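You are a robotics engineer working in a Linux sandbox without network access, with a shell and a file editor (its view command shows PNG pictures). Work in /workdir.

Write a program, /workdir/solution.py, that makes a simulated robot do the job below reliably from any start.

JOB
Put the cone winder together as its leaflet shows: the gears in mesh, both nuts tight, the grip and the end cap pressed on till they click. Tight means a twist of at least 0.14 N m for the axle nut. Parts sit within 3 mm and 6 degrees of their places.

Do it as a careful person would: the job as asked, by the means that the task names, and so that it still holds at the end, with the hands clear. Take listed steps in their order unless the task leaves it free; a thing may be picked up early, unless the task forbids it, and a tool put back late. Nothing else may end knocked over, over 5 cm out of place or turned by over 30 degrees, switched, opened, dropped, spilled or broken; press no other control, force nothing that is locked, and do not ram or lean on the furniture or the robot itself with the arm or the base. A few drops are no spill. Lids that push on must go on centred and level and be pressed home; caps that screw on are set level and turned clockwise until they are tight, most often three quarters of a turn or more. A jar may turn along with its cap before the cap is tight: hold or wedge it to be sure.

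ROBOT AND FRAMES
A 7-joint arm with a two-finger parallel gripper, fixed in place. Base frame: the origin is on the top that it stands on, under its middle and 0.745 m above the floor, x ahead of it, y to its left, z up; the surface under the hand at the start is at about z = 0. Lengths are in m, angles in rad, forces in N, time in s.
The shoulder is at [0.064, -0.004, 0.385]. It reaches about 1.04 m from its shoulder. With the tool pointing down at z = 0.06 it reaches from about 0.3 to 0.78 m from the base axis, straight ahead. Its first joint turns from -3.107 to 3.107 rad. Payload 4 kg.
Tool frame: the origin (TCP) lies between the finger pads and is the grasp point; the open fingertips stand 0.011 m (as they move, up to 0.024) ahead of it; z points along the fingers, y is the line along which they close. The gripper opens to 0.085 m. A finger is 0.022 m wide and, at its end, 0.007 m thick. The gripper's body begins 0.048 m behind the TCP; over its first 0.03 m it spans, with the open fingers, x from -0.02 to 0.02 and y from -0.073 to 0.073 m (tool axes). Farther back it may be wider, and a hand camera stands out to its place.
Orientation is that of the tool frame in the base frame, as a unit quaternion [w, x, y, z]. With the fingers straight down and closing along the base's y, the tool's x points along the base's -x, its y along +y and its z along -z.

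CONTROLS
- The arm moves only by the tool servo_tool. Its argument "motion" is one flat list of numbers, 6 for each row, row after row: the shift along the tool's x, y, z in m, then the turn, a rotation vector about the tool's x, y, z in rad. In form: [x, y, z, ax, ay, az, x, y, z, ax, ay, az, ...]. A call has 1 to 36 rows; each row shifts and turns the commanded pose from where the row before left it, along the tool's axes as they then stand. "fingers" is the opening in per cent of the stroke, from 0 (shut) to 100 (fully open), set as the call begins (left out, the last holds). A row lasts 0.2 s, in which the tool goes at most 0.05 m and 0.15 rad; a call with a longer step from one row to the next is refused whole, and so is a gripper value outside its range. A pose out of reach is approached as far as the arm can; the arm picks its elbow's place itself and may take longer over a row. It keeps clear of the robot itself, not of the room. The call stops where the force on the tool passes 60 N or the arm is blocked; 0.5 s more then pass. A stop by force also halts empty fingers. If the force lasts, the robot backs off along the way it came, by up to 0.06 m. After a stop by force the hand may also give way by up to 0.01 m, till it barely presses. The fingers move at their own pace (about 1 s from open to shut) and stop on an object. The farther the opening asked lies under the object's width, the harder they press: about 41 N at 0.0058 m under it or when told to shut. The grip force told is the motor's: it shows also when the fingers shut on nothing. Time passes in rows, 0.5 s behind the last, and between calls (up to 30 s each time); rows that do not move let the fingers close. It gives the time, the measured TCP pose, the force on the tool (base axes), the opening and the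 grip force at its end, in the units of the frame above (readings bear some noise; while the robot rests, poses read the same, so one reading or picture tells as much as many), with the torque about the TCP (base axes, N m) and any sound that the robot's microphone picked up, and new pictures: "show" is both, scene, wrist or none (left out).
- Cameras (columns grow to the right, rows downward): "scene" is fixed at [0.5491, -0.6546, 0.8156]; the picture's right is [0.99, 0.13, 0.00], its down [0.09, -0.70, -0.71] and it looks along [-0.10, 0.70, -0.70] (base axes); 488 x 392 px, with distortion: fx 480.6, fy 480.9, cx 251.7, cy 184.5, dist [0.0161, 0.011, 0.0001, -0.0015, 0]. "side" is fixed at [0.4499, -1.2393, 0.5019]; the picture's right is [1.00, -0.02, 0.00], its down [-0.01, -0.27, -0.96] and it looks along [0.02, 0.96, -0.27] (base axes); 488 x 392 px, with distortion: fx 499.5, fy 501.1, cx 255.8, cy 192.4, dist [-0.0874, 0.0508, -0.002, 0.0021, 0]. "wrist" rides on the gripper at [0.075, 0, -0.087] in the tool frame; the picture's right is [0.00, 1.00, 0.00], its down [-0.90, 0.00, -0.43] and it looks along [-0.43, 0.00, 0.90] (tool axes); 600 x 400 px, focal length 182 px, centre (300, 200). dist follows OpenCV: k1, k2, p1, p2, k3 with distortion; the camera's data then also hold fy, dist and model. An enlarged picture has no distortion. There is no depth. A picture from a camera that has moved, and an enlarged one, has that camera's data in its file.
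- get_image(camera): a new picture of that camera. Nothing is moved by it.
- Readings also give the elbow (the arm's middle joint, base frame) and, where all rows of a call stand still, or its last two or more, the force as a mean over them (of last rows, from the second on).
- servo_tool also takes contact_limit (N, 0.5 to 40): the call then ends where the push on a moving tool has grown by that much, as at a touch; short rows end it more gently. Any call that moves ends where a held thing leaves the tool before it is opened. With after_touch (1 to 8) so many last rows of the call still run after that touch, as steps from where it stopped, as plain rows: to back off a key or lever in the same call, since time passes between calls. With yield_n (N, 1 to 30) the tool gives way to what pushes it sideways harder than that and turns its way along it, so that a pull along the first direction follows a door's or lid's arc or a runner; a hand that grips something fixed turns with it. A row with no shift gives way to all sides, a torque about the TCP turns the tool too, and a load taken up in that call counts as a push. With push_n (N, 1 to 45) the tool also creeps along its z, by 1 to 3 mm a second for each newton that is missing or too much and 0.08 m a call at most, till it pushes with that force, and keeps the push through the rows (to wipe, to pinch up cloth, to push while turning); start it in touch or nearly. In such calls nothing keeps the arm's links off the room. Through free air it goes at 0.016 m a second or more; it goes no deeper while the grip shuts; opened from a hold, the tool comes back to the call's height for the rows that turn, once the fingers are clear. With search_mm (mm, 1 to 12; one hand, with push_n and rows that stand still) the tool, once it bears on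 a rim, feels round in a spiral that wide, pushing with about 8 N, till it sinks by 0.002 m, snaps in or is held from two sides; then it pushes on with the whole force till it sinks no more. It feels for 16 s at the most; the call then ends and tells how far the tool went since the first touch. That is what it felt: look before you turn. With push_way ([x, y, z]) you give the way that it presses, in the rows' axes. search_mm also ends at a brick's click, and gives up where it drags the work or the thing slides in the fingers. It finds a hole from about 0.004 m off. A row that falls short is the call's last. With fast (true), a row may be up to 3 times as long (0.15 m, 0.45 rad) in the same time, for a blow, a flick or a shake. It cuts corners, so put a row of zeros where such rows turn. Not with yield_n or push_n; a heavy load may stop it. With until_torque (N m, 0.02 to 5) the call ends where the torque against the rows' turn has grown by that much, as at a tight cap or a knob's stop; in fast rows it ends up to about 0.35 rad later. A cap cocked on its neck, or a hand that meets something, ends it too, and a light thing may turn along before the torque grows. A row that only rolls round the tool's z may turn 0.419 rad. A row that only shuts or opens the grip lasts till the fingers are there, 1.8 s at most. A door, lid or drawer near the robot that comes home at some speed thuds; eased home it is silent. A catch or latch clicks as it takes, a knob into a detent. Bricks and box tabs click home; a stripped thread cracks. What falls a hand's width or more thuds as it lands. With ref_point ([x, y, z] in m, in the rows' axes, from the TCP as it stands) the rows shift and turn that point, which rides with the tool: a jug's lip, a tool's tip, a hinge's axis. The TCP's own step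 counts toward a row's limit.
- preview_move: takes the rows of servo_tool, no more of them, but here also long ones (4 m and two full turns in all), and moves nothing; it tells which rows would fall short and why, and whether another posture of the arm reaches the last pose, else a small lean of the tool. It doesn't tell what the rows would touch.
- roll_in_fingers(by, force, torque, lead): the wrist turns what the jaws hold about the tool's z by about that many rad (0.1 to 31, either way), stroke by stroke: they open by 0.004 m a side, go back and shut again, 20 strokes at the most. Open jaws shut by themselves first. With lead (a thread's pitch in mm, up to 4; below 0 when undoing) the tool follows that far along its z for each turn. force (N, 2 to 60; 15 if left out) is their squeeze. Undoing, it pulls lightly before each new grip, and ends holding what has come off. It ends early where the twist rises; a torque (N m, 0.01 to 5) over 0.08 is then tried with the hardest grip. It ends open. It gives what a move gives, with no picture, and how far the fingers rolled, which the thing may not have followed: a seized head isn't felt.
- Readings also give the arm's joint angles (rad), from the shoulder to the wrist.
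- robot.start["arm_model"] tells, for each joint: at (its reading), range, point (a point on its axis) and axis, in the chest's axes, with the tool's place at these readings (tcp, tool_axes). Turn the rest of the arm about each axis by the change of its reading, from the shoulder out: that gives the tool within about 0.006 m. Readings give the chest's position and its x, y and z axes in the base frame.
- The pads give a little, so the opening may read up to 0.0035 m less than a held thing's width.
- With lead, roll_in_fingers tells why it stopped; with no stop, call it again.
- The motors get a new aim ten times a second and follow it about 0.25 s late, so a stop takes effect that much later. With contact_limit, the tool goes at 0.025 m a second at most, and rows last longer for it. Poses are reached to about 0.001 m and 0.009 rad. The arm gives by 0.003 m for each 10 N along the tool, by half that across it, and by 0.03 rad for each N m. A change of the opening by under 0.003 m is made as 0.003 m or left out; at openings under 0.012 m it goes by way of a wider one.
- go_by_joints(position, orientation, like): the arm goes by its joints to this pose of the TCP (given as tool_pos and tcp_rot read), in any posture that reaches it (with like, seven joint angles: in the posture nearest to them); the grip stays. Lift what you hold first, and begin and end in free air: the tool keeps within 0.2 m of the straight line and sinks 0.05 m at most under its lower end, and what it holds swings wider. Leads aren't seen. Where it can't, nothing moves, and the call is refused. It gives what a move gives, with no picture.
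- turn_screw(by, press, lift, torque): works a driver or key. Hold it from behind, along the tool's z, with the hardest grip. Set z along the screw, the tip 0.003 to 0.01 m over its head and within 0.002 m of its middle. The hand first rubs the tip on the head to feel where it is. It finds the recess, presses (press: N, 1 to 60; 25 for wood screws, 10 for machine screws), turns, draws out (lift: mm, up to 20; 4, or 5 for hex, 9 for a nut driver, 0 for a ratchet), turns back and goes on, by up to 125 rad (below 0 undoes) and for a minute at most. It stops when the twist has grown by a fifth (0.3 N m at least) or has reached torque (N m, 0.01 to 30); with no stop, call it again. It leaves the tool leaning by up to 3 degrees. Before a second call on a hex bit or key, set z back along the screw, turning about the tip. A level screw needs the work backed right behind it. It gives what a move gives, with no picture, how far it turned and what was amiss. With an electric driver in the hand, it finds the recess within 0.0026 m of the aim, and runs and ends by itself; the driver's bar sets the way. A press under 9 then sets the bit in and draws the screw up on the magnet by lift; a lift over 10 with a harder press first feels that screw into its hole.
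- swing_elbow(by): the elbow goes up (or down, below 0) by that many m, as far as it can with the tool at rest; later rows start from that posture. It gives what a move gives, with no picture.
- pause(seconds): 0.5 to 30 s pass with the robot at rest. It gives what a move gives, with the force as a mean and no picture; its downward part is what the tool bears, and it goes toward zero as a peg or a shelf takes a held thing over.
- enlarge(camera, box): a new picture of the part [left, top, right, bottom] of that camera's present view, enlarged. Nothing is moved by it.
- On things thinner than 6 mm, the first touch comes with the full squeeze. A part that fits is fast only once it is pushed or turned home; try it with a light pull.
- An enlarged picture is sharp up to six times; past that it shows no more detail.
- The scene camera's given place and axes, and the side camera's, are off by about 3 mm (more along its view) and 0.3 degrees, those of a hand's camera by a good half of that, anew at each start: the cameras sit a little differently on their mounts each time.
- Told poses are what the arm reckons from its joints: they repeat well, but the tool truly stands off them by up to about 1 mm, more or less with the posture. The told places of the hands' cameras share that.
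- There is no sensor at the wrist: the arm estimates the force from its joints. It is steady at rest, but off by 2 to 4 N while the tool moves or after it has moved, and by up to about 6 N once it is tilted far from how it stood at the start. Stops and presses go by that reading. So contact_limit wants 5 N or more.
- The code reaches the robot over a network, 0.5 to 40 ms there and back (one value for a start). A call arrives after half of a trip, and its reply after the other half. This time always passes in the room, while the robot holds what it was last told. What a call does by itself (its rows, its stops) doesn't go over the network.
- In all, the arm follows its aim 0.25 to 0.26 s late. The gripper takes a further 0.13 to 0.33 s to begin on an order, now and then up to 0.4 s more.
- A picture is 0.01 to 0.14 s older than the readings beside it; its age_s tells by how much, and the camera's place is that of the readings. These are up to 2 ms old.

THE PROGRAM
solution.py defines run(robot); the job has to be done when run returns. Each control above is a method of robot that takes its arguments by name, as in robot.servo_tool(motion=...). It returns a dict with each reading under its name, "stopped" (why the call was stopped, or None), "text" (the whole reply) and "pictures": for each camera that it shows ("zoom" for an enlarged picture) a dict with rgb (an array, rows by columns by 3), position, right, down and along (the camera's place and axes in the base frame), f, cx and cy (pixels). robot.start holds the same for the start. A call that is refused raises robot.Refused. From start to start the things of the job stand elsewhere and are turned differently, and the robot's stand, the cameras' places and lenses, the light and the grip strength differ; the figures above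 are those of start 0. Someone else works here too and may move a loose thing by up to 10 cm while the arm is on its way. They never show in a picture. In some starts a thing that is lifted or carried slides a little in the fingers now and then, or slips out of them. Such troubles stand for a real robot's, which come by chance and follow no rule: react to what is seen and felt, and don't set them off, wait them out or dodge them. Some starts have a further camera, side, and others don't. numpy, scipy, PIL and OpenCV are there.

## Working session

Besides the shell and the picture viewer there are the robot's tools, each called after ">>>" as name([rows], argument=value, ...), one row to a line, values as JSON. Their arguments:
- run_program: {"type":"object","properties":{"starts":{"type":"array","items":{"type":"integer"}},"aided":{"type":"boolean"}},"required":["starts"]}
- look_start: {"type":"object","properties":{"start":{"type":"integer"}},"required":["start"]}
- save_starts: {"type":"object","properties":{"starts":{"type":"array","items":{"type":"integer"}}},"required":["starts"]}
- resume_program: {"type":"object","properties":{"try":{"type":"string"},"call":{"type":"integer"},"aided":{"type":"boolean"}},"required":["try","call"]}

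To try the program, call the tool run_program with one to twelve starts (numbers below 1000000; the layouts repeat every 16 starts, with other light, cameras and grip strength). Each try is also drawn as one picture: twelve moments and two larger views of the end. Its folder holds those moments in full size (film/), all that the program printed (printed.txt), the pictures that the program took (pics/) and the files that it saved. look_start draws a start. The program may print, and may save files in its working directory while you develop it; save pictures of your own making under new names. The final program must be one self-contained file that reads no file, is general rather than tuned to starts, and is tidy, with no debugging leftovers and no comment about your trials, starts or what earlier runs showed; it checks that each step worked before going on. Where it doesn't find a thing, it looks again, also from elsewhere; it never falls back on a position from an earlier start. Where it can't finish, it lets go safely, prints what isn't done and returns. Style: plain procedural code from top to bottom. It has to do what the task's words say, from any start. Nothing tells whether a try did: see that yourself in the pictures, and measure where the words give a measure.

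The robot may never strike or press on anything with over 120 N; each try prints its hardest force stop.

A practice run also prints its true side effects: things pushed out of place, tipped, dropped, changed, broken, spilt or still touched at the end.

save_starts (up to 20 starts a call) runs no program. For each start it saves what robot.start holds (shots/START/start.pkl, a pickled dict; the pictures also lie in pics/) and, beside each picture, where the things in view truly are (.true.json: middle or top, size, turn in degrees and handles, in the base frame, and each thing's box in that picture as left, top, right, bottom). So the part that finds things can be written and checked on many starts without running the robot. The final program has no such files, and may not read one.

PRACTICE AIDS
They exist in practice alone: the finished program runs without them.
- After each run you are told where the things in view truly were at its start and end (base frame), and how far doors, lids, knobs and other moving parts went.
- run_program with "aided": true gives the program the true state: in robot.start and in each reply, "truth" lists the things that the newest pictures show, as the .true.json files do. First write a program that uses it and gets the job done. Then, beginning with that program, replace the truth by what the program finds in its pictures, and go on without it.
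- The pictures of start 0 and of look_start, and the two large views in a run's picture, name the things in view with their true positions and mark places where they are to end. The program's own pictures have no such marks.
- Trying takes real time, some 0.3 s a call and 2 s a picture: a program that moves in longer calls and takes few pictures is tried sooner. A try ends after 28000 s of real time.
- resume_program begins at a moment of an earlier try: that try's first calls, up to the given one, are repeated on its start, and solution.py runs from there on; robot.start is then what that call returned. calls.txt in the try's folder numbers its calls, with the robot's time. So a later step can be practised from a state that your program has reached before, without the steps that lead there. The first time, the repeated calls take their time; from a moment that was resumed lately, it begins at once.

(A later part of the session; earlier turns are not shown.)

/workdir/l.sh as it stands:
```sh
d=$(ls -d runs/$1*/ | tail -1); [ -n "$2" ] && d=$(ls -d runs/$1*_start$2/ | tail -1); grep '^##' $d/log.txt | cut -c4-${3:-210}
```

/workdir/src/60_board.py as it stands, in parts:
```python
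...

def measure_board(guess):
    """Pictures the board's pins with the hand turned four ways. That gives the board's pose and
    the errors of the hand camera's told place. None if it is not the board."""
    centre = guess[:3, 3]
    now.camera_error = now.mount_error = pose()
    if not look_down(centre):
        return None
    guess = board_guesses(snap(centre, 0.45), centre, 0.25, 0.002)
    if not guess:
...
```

>>> run_program(starts=[1,2,3,4,6,7,8,11], aided=true)

```text
start 1: the program ran to its end; ended at 944 s after 462 calls; force stops 0; side effects: none; picture: runs/027_start1/film.png
truly, at the start (base frame, m): white spacer collar middle [0.398, 0.421, 0.005], turned -60.0 degrees; white spacer collar middle [0.669, 0.071, 0.005], turned 68.0 degrees; white spacer collar middle [0.703, 0.158, 0.005], turned -75.0 degrees; large crank gear middle [0.245, 0.305, 0.018], turned 0.0 degrees; dark idler gear middle [0.275, 0.407, 0.012], turned -88.0 degrees; geared spindle middle [0.697, 0.34, 0.05], turned -31.0 degrees; empty green card cone middle [0.679, 0.421, 0.055], turned -88.0 degrees; yarn guide middle [0.525, 0.404, 0.053], turned -19.0 degrees; blue tension roller middle [0.587, 0.156, 0.012], turned -151.0 degrees; axle nut middle [0.39, 0.124, 0.007], turned 11.0 degrees; axle nut middle [0.467, 0.419, 0.007], turned 154.0 degrees; red crank grip middle [0.33, 0.251, 0.024], turned -152.0 degrees; black end cap middle [0.648, 0.209, 0.007], turned 86.0 degrees
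truly, at the end (base frame, m): white spacer collar middle [0.478, 0.32, 0.023], turned -79.0 degrees; white spacer collar middle [0.53, 0.32, 0.023], turned 105.0 degrees; white spacer collar middle [0.397, 0.32, 0.023], turned -34.0 degrees; large crank gear middle [0.397, 0.32, 0.046], turned -2.0 degrees; dark idler gear middle [0.478, 0.32, 0.04], turned -138.0 degrees; geared spindle middle [0.529, 0.32, 0.078], turned -54.0 degrees; empty green card cone middle [0.53, 0.319, 0.103], turned -88.0 degrees; yarn guide middle [0.597, 0.347, 0.071], turned -180.0 degrees; blue tension roller middle [0.597, 0.29, 0.03], turned -139.0 degrees; axle nut middle [0.478, 0.32, 0.059], turned 30.0 degrees; axle nut middle [0.397, 0.32, 0.059], turned -136.0 degrees; red crank grip middle [0.36, 0.321, 0.064], turned 172.0 degrees; black end cap middle [0.597, 0.29, 0.051], turned 98.0 degrees; cone winder leaflet middle [0.5, 0.566, 0.133], turned 1.0 degrees; dark swift arm middle [0.84, 0.365, 0.01], turned 90.0 degrees; pale swift arm middle [0.9, 0.365, 0.01], turned 90.0 degrees
The cone winder is put together.
calls 462 sim 944.5 real 900

start 2: the program ran to its end; ended at 969 s after 462 calls; force stops 0; side effects: none; picture: runs/027_start2/film.png
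truly, at the start (base frame, m): white spacer collar middle [0.196, 0.391, 0.005], turned 120.0 degrees; white spacer collar middle [0.568, 0.205, 0.005], turned -120.0 degrees; white spacer collar middle [0.643, 0.117, 0.005], turned -139.0 degrees; large crank gear middle [0.301, 0.179, 0.018], turned -115.0 degrees; dark idler gear middle [0.282, 0.331, 0.012], turned 2.0 degrees; geared spindle middle [0.695, 0.273, 0.05], turned 15.0 degrees; empty green card cone middle [0.458, 0.091, 0.055], turned -28.0 degrees; yarn guide middle [0.692, 0.411, 0.053], turned 127.0 degrees; blue tension roller middle [0.464, 0.203, 0.012], turned 57.0 degrees; axle nut middle [0.211, 0.494, 0.007], turned -127.0 degrees; axle nut middle [0.528, 0.43, 0.007], turned 155.0 degrees; red crank grip middle [0.372, 0.419, 0.024], turned -97.0 degrees; black end cap middle [0.544, 0.077, 0.007], turned 50.0 degrees
truly, at the end (base frame, m): white spacer collar middle [0.53, 0.32, 0.023], turned 158.0 degrees; white spacer collar middle [0.397, 0.32, 0.023], turned -103.0 degrees; white spacer collar middle [0.478, 0.32, 0.023], turned -103.0 degrees; large crank gear middle [0.397, 0.32, 0.046], turned -1.0 degrees; dark idler gear middle [0.478, 0.32, 0.04], turned -38.0 degrees; geared spindle middle [0.53, 0.32, 0.078], turned 75.0 degrees; empty green card cone middle [0.53, 0.32, 0.103], turned -4.0 degrees; yarn guide middle [0.597, 0.347, 0.071], turned 0.0 degrees; blue tension roller middle [0.597, 0.29, 0.03], turned 64.0 degrees; axle nut middle [0.397, 0.32, 0.059], turned 116.0 degrees; axle nut middle [0.478, 0.32, 0.059], turned 137.0 degrees; red crank grip middle [0.36, 0.321, 0.064], turned -67.0 degrees; black end cap middle [0.597, 0.29, 0.05], turned 74.0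 degrees; cone winder leaflet middle [0.477, 0.567, 0.133], turned 1.0 degrees; dark swift arm middle [0.84, 0.365, 0.01], turned 90.0 degrees; pale swift arm middle [0.9, 0.365, 0.01], turned 90.0 degrees
The cone winder is put together.
calls 462 sim 969.0 real 980

start 3: the program ran to its end; ended at 1199 s after 604 calls; force stops 0; side effects: none; picture: runs/027_start3/film.png
truly, at the start (base frame, m): white spacer collar middle [0.214, -0.245, 0.005], turned 15.0 degrees; white spacer collar middle [0.199, -0.561, 0.005], turned -63.0 degrees; white spacer collar middle [0.435, -0.531, 0.005], turned -137.0 degrees; large crank gear middle [0.325, -0.296, 0.018], turned -87.0 degrees; dark idler gear middle [0.447, -0.262, 0.012], turned -175.0 degrees; geared spindle middle [0.248, -0.738, 0.05], turned -2.0 degrees; empty green card cone middle [0.416, -0.699, 0.055], turned 164.0 degrees; yarn guide middle [0.208, -0.641, 0.053], turned -63.0 degrees; blue tension roller middle [0.134, -0.39, 0.012], turned -29.0 degrees; axle nut middle [0.096, -0.657, 0.007], turned -159.0 degrees; axle nut middle [0.151, -0.528, 0.007], turned 127.0 degrees; red crank grip middle [0.216, -0.301, 0.024], turned 86.0 degrees; black end cap middle [0.145, -0.691, 0.007], turned -51.0 degrees
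truly, at the end (base frame, m): white spacer collar middle [0.32, -0.58, 0.023], turned 31.0 degrees; white spacer collar middle [0.32, -0.528, 0.023], turned -85.0 degrees; white spacer collar middle [0.32, -0.447, 0.023], turned -31.0 degrees; large crank gear middle [0.32, -0.447, 0.046], turned -97.0 degrees; dark idler gear middle [0.32, -0.527, 0.04], turned 123.0 degrees; geared spindle middle [0.32, -0.579, 0.078], turned 99.0 degrees; empty green card cone middle [0.416, -0.7, 0.055], turned 163.0 degrees; yarn guide middle [0.347, -0.647, 0.071], turned 90.0 degrees; blue tension roller middle [0.29, -0.647, 0.03], turned 66.0 degrees; axle nut middle [0.32, -0.447, 0.059], turned -76.0 degrees; axle nut middle [0.32, -0.528, 0.059], turned 141.0 degrees; red crank grip middle [0.324, -0.411, 0.064], turned 66.0 degrees; black end cap middle [0.29, -0.647, 0.05], turned 0.0 degrees; cone winder leaflet middle [0.564, -0.535, 0.133], turned -90.0 degrees; dark swift arm middle [0.365, -0.89, 0.01], turned 0.0 degrees; pale swift arm middle [0.365, -0.95, 0.01], turned 0.0 degrees
Not done: the cone could not be fitted.
calls 604 sim 1199.2 real 1202

start 4: the program ran to its end; ended at 1051 s after 487 calls; force stops 0; side effects: none; picture: runs/027_start4/film.png
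truly, at the start (base frame, m): white spacer collar middle [0.607, -0.017, 0.005], turned -114.0 degrees; white spacer collar middle [0.51, 0.098, 0.005], turned 131.0 degrees; white spacer collar middle [0.496, -0.335, 0.005], turned 117.0 degrees; large crank gear middle [0.339, -0.102, 0.018], turned 136.0 degrees; dark idler gear middle [0.366, 0.141, 0.012], turned 18.0 degrees; geared spindle middle [0.457, -0.208, 0.05], turned 23.0 degrees; empty green card cone middle [0.724, -0.178, 0.055], turned 22.0 degrees; yarn guide middle [0.893, -0.086, 0.053], turned 39.0 degrees; blue tension roller middle [0.428, -0.407, 0.012], turned -101.0 degrees; axle nut middle [0.444, 0.092, 0.007], turned 154.0 degrees; axle nut middle [0.466, -0.126, 0.007], turned 39.0 degrees; red crank grip middle [0.227, -0.184, 0.024], turned -114.0 degrees; black end cap middle [0.685, -0.253, 0.007], turned 12.0 degrees
truly, at the end (base frame, m): white spacer collar middle [0.472, -0.019, 0.023], turned 8.0 degrees; white spacer collar middle [0.565, -0.112, 0.023], turned -154.0 degrees; white spacer collar middle [0.529, -0.076, 0.023], turned 155.0 degrees; large crank gear middle [0.472, -0.019, 0.046], turned -48.0 degrees; dark idler gear middle [0.529, -0.076, 0.04], turned -39.0 degrees; geared spindle middle [0.565, -0.113, 0.078], turned 76.0 degrees; empty green card cone middle [0.724, -0.178, 0.055], turned 22.0 degrees; yarn guide middle [0.893, -0.086, 0.053], turned 39.0 degrees; blue tension roller middle [0.592, -0.182, 0.03], turned -69.0 degrees; axle nut middle [0.472, -0.019, 0.059], turned -169.0 degrees; axle nut middle [0.529, -0.076, 0.059], turned -9.0 degrees; red crank grip middle [0.447, 0.009, 0.064], turned -42.0 degrees; black end cap middle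 [0.592, -0.182, 0.051], turned -45.0 degrees; cone winder leaflet middle [0.706, 0.091, 0.133], turned -45.0 degrees; dark swift arm middle [0.817, -0.3, 0.01], turned 45.0 degrees; pale swift arm middle [0.859, -0.343, 0.01], turned 45.0 degrees
Not done: the yarn guide could not be fitted.
calls 487 sim 1051.4 real 1099

start 6: the program ran to its end; ended at 1009 s after 462 calls; force stops 0; side effects: none; picture: runs/027_start6/film.png
truly, at the start (base frame, m): white spacer collar middle [0.408, 0.184, 0.005], turned -121.0 degrees; white spacer collar middle [0.451, 0.227, 0.005], turned 110.0 degrees; white spacer collar middle [0.283, 0.415, 0.005], turned 151.0 degrees; large crank gear middle [0.163, 0.262, 0.018], turned 4.0 degrees; dark idler gear middle [0.092, 0.475, 0.012], turned 1.0 degrees; geared spindle middle [0.402, 0.12, 0.05], turned -94.0 degrees; empty green card cone middle [0.644, 0.418, 0.055], turned 115.0 degrees; yarn guide middle [0.563, 0.417, 0.053], turned -147.0 degrees; blue tension roller middle [0.496, 0.424, 0.012], turned 53.0 degrees; axle nut middle [0.114, 0.364, 0.007], turned 175.0 degrees; axle nut middle [0.493, 0.199, 0.007], turned -74.0 degrees; red crank grip middle [0.272, 0.114, 0.024], turned 161.0 degrees; black end cap middle [0.373, 0.415, 0.007], turned -52.0 degrees; dark swift arm middle [0.74, 0.365, 0.01], turned 90.0 degrees; pale swift arm middle [0.8, 0.365, 0.01], turned 90.0 degrees
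truly, at the end (base frame, m): white spacer collar middle [0.378, 0.32, 0.023], turned -13.0 degrees; white spacer collar middle [0.43, 0.32, 0.023], turned 55.0 degrees; large crank gear middle [0.297, 0.32, 0.046], turned 3.0 degrees; dark idler gear middle [0.378, 0.32, 0.04], turned -145.0 degrees; geared spindle middle [0.429, 0.32, 0.078], turned -70.0 degrees; empty green card cone middle [0.429, 0.32, 0.103], turned 121.0 degrees; yarn guide middle [0.497, 0.347, 0.071], turned 180.0 degrees; blue tension roller middle [0.497, 0.29, 0.03], turned 34.0 degrees; axle nut middle [0.297, 0.32, 0.059], turned -74.0 degrees; axle nut middle [0.378, 0.32, 0.059], turned -58.0 degrees; red crank grip middle [0.26, 0.318, 0.064], turned 116.0 degrees; black end cap middle [0.497, 0.29, 0.05], turned 43.0 degrees; cone winder leaflet middle [0.385, 0.564, 0.133], turned 0.0 degrees; dark swift arm middle [0.74, 0.365, 0.01], turned 90.0 degrees; pale swift arm middle [0.8, 0.365, 0.01], turned 90.0 degrees
The cone winder is put together.
calls 462 sim 1008.6 real 989

start 7: the program ran to its end; ended at 1016 s after 478 calls; force stops 0; side effects: none; picture: runs/027_start7/film.png
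truly, at the start (base frame, m): white spacer collar middle [0.319, 0.14, 0.005], turned -73.0 degrees; white spacer collar middle [0.187, 0.093, 0.005], turned 147.0 degrees; white spacer collar middle [0.373, 0.204, 0.005], turned 67.0 degrees; large crank gear middle [0.198, 0.316, 0.018], turned -5.0 degrees; dark idler gear middle [0.165, 0.438, 0.012], turned -10.0 degrees; geared spindle middle [0.584, 0.07, 0.05], turned 136.0 degrees; empty green card cone middle [0.632, 0.245, 0.055], turned 58.0 degrees; yarn guide middle [0.646, 0.421, 0.053], turned -101.0 degrees; blue tension roller middle [0.433, 0.082, 0.012], turned -156.0 degrees; axle nut middle [0.312, 0.413, 0.007], turned -29.0 degrees; axle nut middle [0.566, 0.173, 0.007], turned 127.0 degrees; red crank grip middle [0.442, 0.178, 0.024], turned 144.0 degrees; black end cap middle [0.381, 0.111, 0.007], turned 61.0 degrees; shaft lever middle [0.087, 0.5, 0.006], turned 0.0 degrees; shaft lever middle [0.043, 0.5, 0.006], turned 0.0 degrees; cone winder leaflet middle [0.435, 0.564, 0.133], turned 0.0 degrees
truly, at the end (base frame, m): white spacer collar middle [0.48, 0.32, 0.023], turned -55.0 degrees; white spacer collar middle [0.428, 0.32, 0.023], turned 110.0 degrees; white spacer collar middle [0.347, 0.32, 0.023], turned 85.0 degrees; large crank gear middle [0.347, 0.32, 0.046], turned 1.0 degrees; dark idler gear middle [0.427, 0.32, 0.04], turned -80.0 degrees; geared spindle middle [0.479, 0.32, 0.078], turned -154.0 degrees; empty green card cone middle [0.479, 0.32, 0.103], turned 70.0 degrees; yarn guide middle [0.547, 0.347, 0.071], turned -180.0 degrees; blue tension roller middle [0.547, 0.29, 0.03], turned -18.0 degrees; axle nut middle [0.428, 0.32, 0.059], turned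 107.0 degrees; axle nut middle [0.347, 0.32, 0.059], turned 126.0 degrees; red crank grip middle [0.31, 0.32, 0.064], turned -161.0 degrees; black end cap middle [0.547, 0.29, 0.051], turned 79.0 degrees; cone winder leaflet middle [0.435, 0.564, 0.133], turned 0.0 degrees; dark swift arm middle [0.79, 0.365, 0.01], turned 90.0 degrees; pale swift arm middle [0.85, 0.365, 0.01], turned 90.0 degrees
The cone winder is put together.
calls 478 sim 1015.9 real 986

start 8: the program ran to its end; ended at 1047 s after 529 calls; force stops 0; side effects: none; picture: runs/027_start8/film.png
truly, at the start (base frame, m): white spacer collar middle [0.017, -0.315, 0.005], turned 51.0 degrees; white spacer collar middle [0.416, -0.49, 0.005], turned 17.0 degrees; white spacer collar middle [0.164, -0.604, 0.005], turned -148.0 degrees; large crank gear middle [0.282, -0.181, 0.018], turned -84.0 degrees; dark idler gear middle [0.408, -0.152, 0.012], turned 94.0 degrees; geared spindle middle [0.223, -0.522, 0.05], turned 37.0 degrees; empty green card cone middle [0.053, -0.555, 0.055], turned 95.0 degrees; yarn guide middle [0.416, -0.653, 0.053], turned -108.0 degrees; blue tension roller middle [0.215, -0.448, 0.012], turned 125.0 degrees; axle nut middle [0.176, -0.307, 0.007], turned -111.0 degrees; axle nut middle [0.189, -0.355, 0.007], turned -48.0 degrees; red crank grip middle [0.223, -0.604, 0.024], turned -155.0 degrees; black end cap middle [0.479, -0.665, 0.007], turned -5.0 degrees
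truly, at the end (base frame, m): white spacer collar middle [0.32, -0.48, 0.023], turned 91.0 degrees; white spacer collar middle [0.32, -0.347, 0.023], turned 151.0 degrees; white spacer collar middle [0.32, -0.428, 0.023], turned -153.0 degrees; large crank gear middle [0.32, -0.347, 0.046], turned -88.0 degrees; dark idler gear middle [0.32, -0.428, 0.04], turned 25.0 degrees; geared spindle middle [0.32, -0.479, 0.078], turned 45.0 degrees; empty green card cone middle [0.32, -0.479, 0.103], turned 126.0 degrees; yarn guide middle [0.347, -0.547, 0.071], turned -90.0 degrees; blue tension roller middle [0.29, -0.547, 0.03], turned 41.0 degrees; axle nut middle [0.32, -0.347, 0.059], turned -109.0 degrees; axle nut middle [0.32, -0.428, 0.059], turned -34.0 degrees; red crank grip middle [0.319, -0.31, 0.064], turned -115.0 degrees; black end cap middle [0.29, -0.547, 0.05], turned 114.0 degrees; cone winder leaflet middle [0.567, -0.423, 0.133], turned -89.0 degrees; dark swift arm middle [0.365, -0.79, 0.01], turned 0.0 degrees; pale swift arm middle [0.365, -0.85, 0.01], turned 0.0 degrees
The cone winder is put together.
calls 529 sim 1047.0 real 991

start 11: the program ran to its end; ended at 1047 s after 547 calls; force stops 0; side effects: none; picture: runs/027_start11/film.png
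truly, at the start (base frame, m): white spacer collar middle [0.359, 0.152, 0.005], turned -114.0 degrees; white spacer collar middle [0.396, 0.218, 0.005], turned -52.0 degrees; white spacer collar middle [0.451, 0.237, 0.005], turned -149.0 degrees; large crank gear middle [0.259, 0.257, 0.018], turned 8.0 degrees; dark idler gear middle [0.264, 0.415, 0.012], turned 10.0 degrees; geared spindle middle [0.703, 0.236, 0.05], turned 6.0 degrees; empty green card cone middle [0.697, 0.415, 0.055], turned -104.0 degrees; yarn guide middle [0.662, 0.124, 0.053], turned 123.0 degrees; blue tension roller middle [0.58, 0.415, 0.012], turned 149.0 degrees; axle nut middle [0.527, 0.104, 0.007], turned 122.0 degrees; axle nut middle [0.577, 0.059, 0.007], turned -39.0 degrees; red crank grip middle [0.492, 0.187, 0.024], turned -18.0 degrees; black end cap middle [0.63, 0.198, 0.007], turned -98.0 degrees; castle top middle [0.027, 0.405, 0.023], turned 0.0 degrees; shaft lever middle [0.137, 0.5, 0.006], turned 0.0 degrees; shaft lever middle [0.093, 0.5, 0.006], turned 0.0 degrees
truly, at the end (base frame, m): white spacer collar middle [0.529, 0.32, 0.023], turned -108.0 degrees; white spacer collar middle [0.478, 0.32, 0.023], turned -82.0 degrees; white spacer collar middle [0.397, 0.32, 0.023], turned 168.0 degrees; large crank gear middle [0.397, 0.32, 0.046], turned -1.0 degrees; dark idler gear middle [0.478, 0.32, 0.04], turned -39.0 degrees; geared spindle middle [0.529, 0.32, 0.078], turned 25.0 degrees; empty green card cone middle [0.697, 0.416, 0.055], turned -103.0 degrees; yarn guide middle [0.597, 0.347, 0.071], turned 0.0 degrees; blue tension roller middle [0.597, 0.29, 0.03], turned -109.0 degrees; axle nut middle [0.478, 0.32, 0.059], turned 143.0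 degrees; axle nut middle [0.397, 0.32, 0.059], turned -40.0 degrees; red crank grip middle [0.36, 0.321, 0.064], turned -29.0 degrees; black end cap middle [0.597, 0.29, 0.05], turned -79.0 degrees; dark swift arm middle [0.84, 0.365, 0.01], turned 90.0 degrees; cone winder leaflet middle [0.46, 0.566, 0.133], turned 0.0 degrees; pale swift arm middle [0.9, 0.365, 0.01], turned 90.0 degrees
Not done: the cone could not be fitted.
calls 547 sim 1047.4 real 976
```

```bash
cd /workdir; f() { sed 's/measure_//; s/lean 0.0//g; s/, / /g'; }; ./l.sh 027 3 170 | grep -A14 -m1 "find cone" | f; grep -v '^##' runs/027_start3/log.txt | tail -16 | sed 's/| q:[^|]*//' | cut -c1-250; ./l.sh 027 11 170 | tail -5 | f;  ./l.sh 027 4 170 | tail -7 | f; grep -v '^##' runs/027_start4/log.txt | tail -8 | cut -c1-250
```

```text
447 1002 find cone [320.1 -535.0 0.0] -> cone
452 1008 part cone -> True T[415.8 -699.0 0.0] yaw -0.0  TRUE-d [0.2 -0.0 -0.1] yaw 164.0 tilt 0 dbg 54
455 1014 go_over [115] cone -> T[413.4 -693.6 105.8] yaw 114.0 lean 165.7
460 1022 pick_up cone [60] -> False
460 1022 find cone [413.0 -692.6 0.0] -> cone
465 1025 part cone -> True T[416.1 -699.0 0.0] yaw -0.0  TRUE-d [-0.1 -1.0 -0.1] yaw 163.0 tilt 0 dbg 55
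468 1030 go_over [115] cone -> T[413.7 -693.6 105.8] yaw 114.0 lean 165.7
473 1038 pick_up cone [60] -> False
473 1038 find cone [413.2 -692.8 0.0] -> cone
478 1041 part cone -> True T[416.0 -699.0 0.0] yaw -0.0  TRUE-d [0.0 -1.0 -0.1] yaw 163.0 tilt 0 dbg 56
481 1046 go_over [115] cone -> T[413.6 -693.6 105.8] yaw 114.0 lean 165.7
486 1054 pick_up cone [60] -> False
486 1054 find cone [413.2 -693.0 0.0] -> cone
491 1057 part cone -> True T[416.0 -699.0 0.0] yaw -0.0  TRUE-d [0.0 -1.0 -0.1] yaw 163.0 tilt 0 dbg 57
494 1063 go_over [115] cone -> T[413.6 -693.7 105.8] yaw 114.0 lean 165.7
589 servo_tool {'motion': 1, 'fingers': 50.588235294117645} t: 1181.0 | p: [0.4133, -0.693, 0.1055] | F: [-0.5, -0.3, 2.4] | gap: 0.0436 | grip: 0.0 
590 servo_tool {'motion': 4} t: 1182.3 | p: [0.4132, -0.6924, 0.1666] | F: [-0.9, -0.1, 0.8] | gap: 0.0436 | grip: 0.0 
591 servo_tool {'motion': 1, 'fingers': 50.588235294117645} t: 1183.0 | p: [0.4133, -0.6924, 0.1666] | F: [-0.9, 0.0, 0.7] | gap: 0.0436 | grip: 0.1 
592 go_by_joints {} t: 1184.0 | p: [0.4138, -0.6932, 0.1661] | F: [0.5, 0.0, 0.7] | gap: 0.0436 | grip: 0.0 
593 servo_tool {'motion': 2} t: 1184.9 | p: [0.4137, -0.6932, 0.166] | F: [0.5, 0.0, 0.8] | gap: 0.0436 | grip: 0.1 
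594 enlarge {'camera': 'wrist'} 
595 enlarge {'camera': 'wrist'} 
596 go_by_joints {} t: 1189.4 | p: [0.4137, -0.6932, 0.166] | F: [0.4, 0.0, 0.8] | gap: 0.0436 | grip: 0.1 
597 servo_tool {'motion': 2} t: 1190.3 | p: [0.4134, -0.6939, 0.1663] | F: [0.5, -0.3, 0.2] | gap: 0.0436 | grip: 0.2 
598 preview_move {'motion': 1} every row is in reach
599 servo_tool {'motion': 2} t: 1191.2 | p: [0.4131, -0.6932, 0.148] | F: [-0.3, -0.2, 0.0] | gap: 0.0436 | grip: 0.1 
600 servo_tool {'motion': 12, 'contact_limit': 10} t: 1194.2 | p: [0.413, -0.6934, 0.1057] | F: [0.3, -0.8, 0.0] | gap: 0.0436 | grip: 0.2 
601 servo_tool {'motion': 1, 'fingers': 30.58823529411765} t: 1195.3 | p: [0.413, -0.6934, 0.1058] | F: [0.2, -0.8, 0.2] | gap: 0.0268 | grip: 3.8 
602 servo_tool {'motion': 1, 'fingers': 50.588235294117645} t: 1196.4 | p: [0.413, -0.6934, 0.1057] | F: [0.2, -0.7, 0.0] | gap: 0.0436 | grip: 0.0 
603 servo_tool {'motion': 4} t: 1197.7 | p: [0.4133, -0.6935, 0.1663] | F: [-1.5, -0.4, 0.2] | gap: 0.0436 | grip: 0.1 
604 servo_tool {'motion': 4} t: 1199.2 | p: [0.4128, -0.6931, 0.2508] | F: [-0.5, 0.7, -0.3] | gap: 0.0436 | grip: 0.0 
533 1030 pick_up cone [60] -> False
533 1030 find cone [690.8 413.0 0.0] -> cone
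538 1033 part cone -> True T[696.0 416.8 0.0] yaw -0.0  TRUE-d [1.0 -0.8 -0.2] yaw -103.0 tilt 0 dbg 62
541 1039 go_over [152] cone -> T[691.3 413.3 105.8] yaw -144.0 lean 165.7
546 1046 pick_up cone [60] -> False
481 1036 part yarn guide -> True T[893.3 -85.5 0.0] yaw 39.4  TRUE-d [-0.3 -0.5 -0.4] yaw 39.0 tilt 0 dbg 60
481 1036 go_over [0] yarn guide -> None
481 1036 pick_up yarn guide [2] -> False
481 1036 find yarn guide [756.5 -70.9 0.0] -> yarn guide
486 1045 part yarn guide -> True T[893.2 -85.4 0.0] yaw 39.2  TRUE-d [-0.2 -0.6 -0.4] yaw 39.0 tilt 0 dbg 61
486 1045 go_over [0] yarn guide -> None
486 1045 pick_up yarn guide [2] -> False
480 enlarge {'camera': 'wrist'} 
481 enlarge {'camera': 'wrist'} 
482 servo_tool {'motion': 1, 'fingers': 32.47058823529411} t: 1042.9 | p: [0.7565, -0.071, 0.3202] | F: [-0.9, -0.4, 0.3] | gap: 0.0281 | grip: 0.0 | q: [-0.106, 0.728, -0.005, 1.145, 0.003, 0.871, -0.003]
483 go_by_joints {} t: 1043.7 | p: [0.7565, -0.071, 0.3202] | F: [-1.0, -0.4, 0.3] | gap: 0.0281 | grip: 0.1 | q: [-0.106, 0.728, -0.005, 1.145, 0.003, 0.871, -0.003]
484 servo_tool {'motion': 2} t: 1044.6 | p: [0.7565, -0.071, 0.3202] | F: [-1.0, -0.4, 0.3] | gap: 0.0281 | grip: 0.0 | q: [-0.106, 0.728, -0.005, 1.145, 0.003, 0.871, -0.002]
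485 enlarge {'camera': 'wrist'} 
486 enlarge {'camera': 'wrist'} 
487 servo_tool {'motion': 2} t: 1051.4 | p: [0.7565, -0.071, 0.3202] | F: [-0.9, -0.4, 0.4] | gap: 0.0281 | grip: 0.1 | q: [-0.106, 0.728, -0.005, 1.145, 0.003, 0.871, -0.002]
```

```bash
cd /workdir; cat > st.py <<'E'
import sys,glob,re
for f in sorted(glob.glob(f'runs/{sys.argv[1]}*/log.txt')):
    L=open(f).read().split('\n'); out=[]; kind=''
    for l in L:
        if l.startswith('## '):
            w=l.split()
            m=re.search(r'find (.*) \[',l)
            if m and w[3]=='find': kind=m.group(1)[:6]
            if 'LOST' in l or l.startswith('## true'): out.append(l[3:150])
            elif '-> False' in l or ('-> None' in l and 'survey' not in l and 'find_mesh' not in l): out.append(f'{w[1]}:{w[3]}({kind})=F')
            m=re.search(r'measure_held -> True score (\S+).* d \[(.*?)\] \[(.*?)\]',l)
            if m:
                d=eval(m.group(2)); r=eval(m.group(3))
                if max(map(abs,d))>1.6 or max(map(abs,r[:2]))>2.5 or abs(r[2])>4 or float(m.group(1))<.4: out.append(f'{w[1]}:held({kind}) {m.group(1)} {d} {r}')
            m=re.search(r'lower_on.* (\S+) -> (-?[\d.]+)$',l)
            if m and (float(m.group(2))>float(m.group(1)) or float(m.group(2))<-.002): out.append(f'{w[1]}:left({kind}) {m.group(2)}')
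        elif 'search_mm' in l: out.append(f'{l.split()[0]}:search({kind})')
        elif 'REFUSED' in l: out.append(l[:120])
        elif 'stopped' in l and 'contact_limit' not in l and 'roll_in' not in l: out.append(l.split()[0]+':'+l[l.index('stopped'):][:90])
    print(f.split('/')[1],'; '.join(out[:int(sys.argv[2]) if len(sys.argv)>2 else 14]))
E
python3 st.py 027
```

```text
027_start1 96:search(collar); 175:search(idler ); 296:held(spindl) 0.63 (-0.1, 0.6, 0.5) (-2.4, 0.0, 9.1)
027_start11 403:pick_up(cone)=F; 416:pick_up(cone)=F; 429:pick_up(cone)=F; 442:pick_up(cone)=F; 455:pick_up(cone)=F; 468:pick_up(cone)=F; 481:pick_up(cone)=F; 494:pick_up(cone)=F; 507:pick_up(cone)=F; 520:pick_up(cone)=F; 533:pick_up(cone)=F; 546:pick_up(cone)=F
027_start2 110:pick_up(collar)=F; 114:measure_part(collar)=F; 114:pick_up(collar)=F; 192:search(idler ); 316:held(spindl) 0.6 (0.2, -0.3, 0.1) (0.0, 0.1, -5.2); 346:search(roller)
027_start3 205:search(idler ); 205:left(idler ) -0.0026; 460:pick_up(cone)=F; 473:pick_up(cone)=F; 486:pick_up(cone)=F; 499:pick_up(cone)=F; 512:pick_up(cone)=F; 525:pick_up(cone)=F; 538:pick_up(cone)=F; 551:pick_up(cone)=F; 564:pick_up(cone)=F; 577:pick_up(cone)=F; 590:pick_up(cone)=F; 603:pick_up(cone)=F
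027_start4 172:search(idler ); 431:go_over(yarn g)=F; 431:pick_up(yarn g)=F; 436:go_over(yarn g)=F; 436:pick_up(yarn g)=F; 441:go_over(yarn g)=F; 441:pick_up(yarn g)=F; 446:go_over(yarn g)=F; 446:pick_up(yarn g)=F; 451:go_over(yarn g)=F; 451:pick_up(yarn g)=F; 456:go_over(yarn g)=F; 456:pick_up(yarn g)=F; 461:go_over(yarn g)=F
027_start6 69:search(collar); 69:left(collar) -0.0025
027_start7 121:search(collar); 121:left(collar) 0.0344; 212:search(idler )
027_start8 134:search(collar); 188:search(idler ); 359:pick_up(end ca)=F; 372:pick_up(end ca)=F; 385:pick_up(end ca)=F; 391:go_over(end ca)=F; 391:pick_up(end ca)=F
```

```bash
cd /workdir; f() { sed 's/measure_//; s/lean 0.0//g; s/, / /g'; }; ./l.sh 027 8 170 | awk '$1>345 && $1<425' | grep -v "find "| f; grep -v '^##' runs/027_start8/log.txt | awk '$1>352 && $1<360' | cut -c1-330; for s in 1 2 3 4 7 8; do ./l.sh 027 $s 200 | grep -B3 -m1 "lower_on .18" | grep -E "pin_shift|held" | f; grep search_mm runs/027_start$s/log.txt | grep -o "gap: 0.02[2-4].*touch[^|]*" | cut -c1-200; done; grep -v '^##' runs/027_start7/log.txt | awk '$1>119 && $1<122' | sed 's/| q:[^|]*//'| cut -c1-430
```

```text
346 809 fitted roller T[289.9 -546.9 18.0] yaw -90.0  -> True score 0.75 [0.1 -0.3 0.7] 5.9 TRUE-d [-0.1 0.3 -0.7] yaw 41.0 tilt 0 dbg 42
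352 818 part end cap -> True T[480.0 -665.1 0.0] yaw -0.0  TRUE-d [-1.0 0.1 0.7] yaw -5.0 tilt 0 dbg 43
356 823 go_over [2] end cap -> T[472.3 -665.1 29.1] yaw -0.0 lean 148.5
359 828 pick_up end cap [60] -> False
365 831 part end cap -> True T[479.9 -665.0 0.0] yaw -0.0  TRUE-d [-0.9 0.0 0.7] yaw -5.0 tilt 0 dbg 44
369 837 go_over [2] end cap -> T[472.3 -665.0 29.1] yaw -0.0 lean 148.5
372 842 pick_up end cap [60] -> False
378 845 part end cap -> True T[480.0 -665.1 -0.0] yaw -0.0  TRUE-d [-1.0 0.1 0.8] yaw -5.0 tilt 0 dbg 45
382 860 go_over [4] end cap -> T[473.0 -662.0 29.1] yaw 156.0 lean 148.5
385 864 pick_up end cap [60] -> False
391 868 part end cap -> True T[478.9 -664.9 -0.0] yaw -0.0  TRUE-d [0.1 -0.1 0.8] yaw -5.0 tilt 0 dbg 46
391 868 go_over [0] end cap -> None
391 868 pick_up end cap [60] -> False
397 878 part end cap -> True T[479.7 -665.0 -0.0] yaw -0.0  TRUE-d [-0.7 0.0 0.8] yaw -5.0 tilt 0 dbg 47
400 889 go_over [1] end cap -> T[472.0 -665.0 29.1] yaw -0.0 lean 148.5
404 894 held 0 -> True score 0.67 grasp [10.6 0.1 31.8] d [-1.0 0.1 0.1] [0.0 -0.3 0.0] TRUE-d [-0.5 -0.1 0.3] yaw -5.0 tilt 0 dbg 48
405 896 pick_up end cap [60] -> True
410 906 go_over [47] end cap -> T[187.2 -376.9 32.7] yaw 107.7 lean 148.9
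411 906 held -> True score 0.74 grasp [10.5 0.4 32.9] d [-0.1 0.3 1.2] [-0.0 -0.7 -0.0] TRUE-d [0.4 -1.7 -0.0] yaw 103.0 tilt 0 dbg 49
416 912 set_down -> True
422 919 part end cap -> True T[185.5 -371.5 0.0] yaw -0.0  TRUE-d [0.5 -0.5 0.7] yaw 103.0 tilt 0 dbg 50
353 servo_tool {'motion': 2} t: 821.3 | p: [0.4725, -0.6658, 0.16] | F: [0.6, -0.5, -0.1] | gap: 0.0324 | grip: 0.1 | q: [-1.262, 1.318, -0.244, 0.489, -0.304, 1.162, -1.82]
354 go_by_joints {} t: 822.1 | p: [0.4723, -0.6658, 0.1597] | F: [0.8, -0.4, -0.6] | gap: 0.0324 | grip: 0.1 | q: [-1.262, 1.318, -0.244, 0.492, -0.304, 1.161, -1.82]
355 servo_tool {'motion': 2} t: 823.0 | p: [0.4715, -0.6653, 0.15] | F: [1.0, 0.5, 0.5] | gap: 0.0324 | grip: 0.0 | q: [-1.265, 1.325, -0.246, 0.504, -0.305, 1.143, -1.81]
356 preview_move {'motion': 1} every row is in reach
357 servo_tool {'motion': 5} t: 824.5 | p: [0.472, -0.665, 0.0507] | F: [-0.4, 0.9, 0.1] | gap: 0.0324 | grip: 0.0 | q: [-1.26, 1.478, -0.243, 0.473, -0.325, 1.04, -1.737]
358 servo_tool {'motion': 7, 'contact_limit': 10} t: 826.4 | p: [0.473, -0.6657, 0.0331] | F: [1.4, 0.0, 4.7] | gap: 0.0324 | grip: 0.0 | q: [-1.253, 1.515, -0.236, 0.436, -0.325, 1.038, -1.735]
359 servo_tool {'motion': 5} t: 827.9 | p: [0.472, -0.6641, 0.1461] | F: [0.7, 0.7, 1.3] | gap: 0.0324 | grip: 0.1 | q: [-1.26, 1.323, -0.222, 0.518, -0.33, 1.133, -1.798]
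170 241 pin_shift None [476.9 320.2 64.3] -> T[0.0 -0.1 -0.0] yaw -0.0 
171 241 held -> True score 0.63 grasp [-0.4 0.3 38.9] d [-0.2 -0.1 0.2] [0.0 -0.3 0.0] TRUE-d [1.5 0.4 0.9] yaw -140.0 tilt 0 dbg 19
gap: 0.0228 | grip: 20.5 | q: [0.654, 0.942, 0.003, 1.581, 0.0, 0.607, -0.581] | the tool went since the first touch: [-0.0007, -0.0004, -0.0111] 
187 263 pin_shift None [477.8 320.0 64.3] -> T[0.1 0.1 0.0] yaw -0.0 
188 263 held -> True score 0.6 grasp [-0.6 0.1 38.5] d [-0.3 0.2 0.7] [0.0 0.0 -0.1] TRUE-d [0.1 0.5 0.6] yaw -40.0 tilt 0 dbg 21
gap: 0.024 | grip: 24.2 | q: [0.656, 0.944, 0.007, 1.578, -0.003, 0.609, -0.452] | the tool went since the first touch: [-0.0017, -0.0006, -0.0244] 
gap: 0.0249 | grip: 23.6 | q: [0.48, 1.114, -0.017, 1.22, 0.014, 0.794, 0.021] | the tool went since the first touch: [-0.0009, -0.0009, -0.0001] 
200 298 pin_shift None [320.1 -527.6 64.3] -> T[-0.1 0.2 0.0] yaw -0.0 
201 298 held -> True score 0.66 grasp [-0.5 0.2 38.1] d [-0.2 0.3 0.0] [0.0 -0.3 -0.1] TRUE-d [-0.2 -0.6 0.6] yaw 110.0 tilt 0 dbg 19
gap: 0.0229 | grip: 16.9 | q: [-1.117, 1.035, 0.01, 1.34, -0.033, 0.742, -0.49] | the tool went since the first touch: [-0.0011, 0.0009, -0.0013] 
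167 258 pin_shift None [529.2 -75.2 64.3] -> T[-0.4 -0.4 0.0] yaw -0.0 
168 258 held -> True score 0.66 grasp [-0.3 0.2 38.9] d [-0.3 0.2 0.7] [0.1 -0.3 -0.0] TRUE-d [0.1 -0.8 0.3] yaw -45.0 tilt 0 dbg 19
gap: 0.0227 | grip: 22.7 | q: [-0.141, 0.88, 0.017, 1.772, -0.002, 0.482, -0.524] | the tool went since the first touch: [-0.0006, 0.0005, -0.0107] 
207 295 pin_shift None [427.1 319.6 64.3] -> T[0.1 0.0 0.0] yaw -0.0 
208 295 held -> True score 0.65 grasp [-0.1 0.1 37.8] d [-0.2 -0.2 -0.2] [-0.0 -0.2 0.1] TRUE-d [1.3 0.4 0.4] yaw -80.0 tilt 0 dbg 23
gap: 0.0239 | grip: 37.8 | q: [0.712, 0.888, 0.0, 1.749, -0.005, 0.482, -0.564] | the tool went since the first touch: [-0.0006, -0.0009, -0.0001] 
183 259 pin_shift None [320.0 -427.5 64.3] -> T[-0.2 -0.1 -0.0] yaw -0.0 
184 259 held -> True score 0.66 grasp [-0.6 0.3 38.3] d [-0.3 0.0 0.2] [-0.1 -0.3 0.1] TRUE-d [0.6 -0.8 0.3] yaw 30.0 tilt 0 dbg 19
gap: 0.0228 | grip: 23.3 | q: [-1.03, 0.892, 0.012, 1.693, -0.045, 0.534, -0.461] | the tool went since the first touch: [-0.0008, 0.0001, -0.0009] 
120 servo_tool {'motion': 14, 'contact_limit': 8} t: 180.1 | p: [0.4277, 0.3197, 0.0793] | F: [-0.3, -1.4, 0.4] | gap: 0.0198 | grip: 39.1 | stopped in row 6: the force on the tool changed by as much as was asked; the commanded pose now lies on the row's line, as far along as the tool got
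121 servo_tool {'motion': 2, 'push_n': 10, 'search_mm': 3} t: 189.4 | p: [0.4257, 0.3175, 0.079] | F: [0.1, -0.2, -0.2] | gap: 0.0198 | grip: 38.9 | the tool went since the first touch: [-0.0022, -0.0026, -0.0002] | stopped in row 2: it sank and bears again, or is held from two sides; the commanded pose is now the measured one
```

```bash
cd /workdir; for sn in "3 205" "7 212" "8 188" "1 175" "6 69"; do set -- $sn; echo == $1; grep -v '^##' runs/027_start$1/log.txt | awk -v n=$2 '$1>n-3 && $1<n+5' | sed -E 's/\| q:[^|]*//; s/servo_tool//; s/the commanded pose.*//; s/the force on the tool changed.*/contact/; s/the tool went since the first touch//; s/t: [0-9.]+ //' | grep -v -E "enlarge|fingers"| cut -c1-220; done
```

```text
== 3
203  {'motion': 2} | p: [0.3196, -0.5278, 0.1057] | F: [-1.7, -0.2, -0.7] | gap: 0.024 | grip: 19.5 
204  {'motion': 11, 'contact_limit': 8} | p: [0.3205, -0.5289, 0.0892] | F: [-0.9, -0.9, -0.5] | gap: 0.0235 | grip: 18.8 | stopped in row 7: contact
205  {'motion': 2, 'push_n': 10, 'search_mm': 3} | p: [0.3194, -0.527, 0.0635] | F: [-0.9, 0.8, 1.4] | gap: 0.0229 | grip: 16.9 | : [-0.0011, 0.0009, -0.0013] | stopped in row 2: it sank and bears again, or is held from 
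207  {'motion': 4} | p: [0.3195, -0.527, 0.1502] | F: [-0.1, -0.2, 0.2] | gap: 0.0363 | grip: 0.1 
== 7
210  {'motion': 2} | p: [0.4272, 0.3187, 0.105] | F: [1.4, -0.4, -0.9] | gap: 0.0239 | grip: 37.7 
211  {'motion': 11, 'contact_limit': 8} | p: [0.4277, 0.3194, 0.09] | F: [0.8, -0.4, -0.7] | gap: 0.0239 | grip: 37.7 | stopped in row 6: contact
212  {'motion': 2, 'push_n': 10, 'search_mm': 3} | p: [0.4259, 0.3187, 0.0655] | F: [0.6, 0.2, 0.1] | gap: 0.0239 | grip: 37.8 | : [-0.0006, -0.0009, -0.0001] | stopped in row 2: it sank and bears again, or is held from 
214  {'motion': 4} | p: [0.4261, 0.3188, 0.1503] | F: [-0.8, -1.4, -1.1] | gap: 0.0357 | grip: 0.0 
== 8
186  {'motion': 2} | p: [0.3199, -0.4278, 0.1054] | F: [0.1, 0.2, -0.9] | gap: 0.0236 | grip: 25.5 
187  {'motion': 11, 'contact_limit': 8} | p: [0.3201, -0.4284, 0.0898] | F: [0.3, -0.4, -0.1] | gap: 0.0236 | grip: 24.3 | stopped in row 7: contact
188  {'motion': 2, 'push_n': 10, 'search_mm': 3} | p: [0.3193, -0.4282, 0.0726] | F: [0.5, -0.4, 0.0] | gap: 0.0228 | grip: 23.3 | : [-0.0008, 0.0001, -0.0009] | stopped in row 2: it sank and bears again, or is held from
189  {'motion': 3} | p: [0.3193, -0.4282, 0.0808] | F: [1.6, -0.1, -1.5] | gap: 0.0228 | grip: 23.2 
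190  {'motion': 2} | p: [0.3199, -0.4286, 0.0812] | F: [1.1, -1.4, 0.6] | gap: 0.0228 | grip: 22.8 
191  {'motion': 5, 'contact_limit': 6} | p: [0.3198, -0.4279, 0.0664] | F: [-0.2, 1.6, 1.6] | gap: 0.0228 | grip: 22.7 
== 1
173  {'motion': 2} | p: [0.4768, 0.3206, 0.106] | F: [-0.4, 1.3, 0.6] | gap: 0.0228 | grip: 20.1 
174  {'motion': 11, 'contact_limit': 8} | p: [0.4775, 0.3199, 0.0909] | F: [-2.4, -0.5, -0.5] | gap: 0.0228 | grip: 20.2 | stopped in row 7: contact
175  {'motion': 2, 'push_n': 10, 'search_mm': 3} | p: [0.4768, 0.3201, 0.0661] | F: [-1.3, -0.7, 2.5] | gap: 0.0228 | grip: 20.5 | : [-0.0007, -0.0004, -0.0111] | stopped in row 2: it sank and bears again, or is held fro
177  {'motion': 4} | p: [0.4766, 0.32, 0.1498] | F: [-0.8, 0.2, -0.1] | gap: 0.0365 | grip: 0.1 
== 6
67  {'motion': 2} | p: [0.2974, 0.3202, 0.0943] | F: [1.8, 1.3, 1.3] | gap: 0.02 | grip: 15.7 
68  {'motion': 14, 'contact_limit': 8} | p: [0.2976, 0.3211, 0.0796] | F: [1.7, -0.1, 0.0] | gap: 0.02 | grip: 15.6 | stopped in row 7: contact
69  {'motion': 2, 'push_n': 10, 'search_mm': 3} | p: [0.2976, 0.3207, 0.0425] | F: [0.4, 1.0, 0.4] | gap: 0.02 | grip: 15.7 | : [0.0009, 0.0001, -0.0027] | stopped in row 2: it sank and bears again, or is held from two s
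71  {'motion': 5} | p: [0.298, 0.3208, 0.1498] | F: [1.5, 1.5, 0.0] | gap: 0.0325 | grip: 0.1 
```

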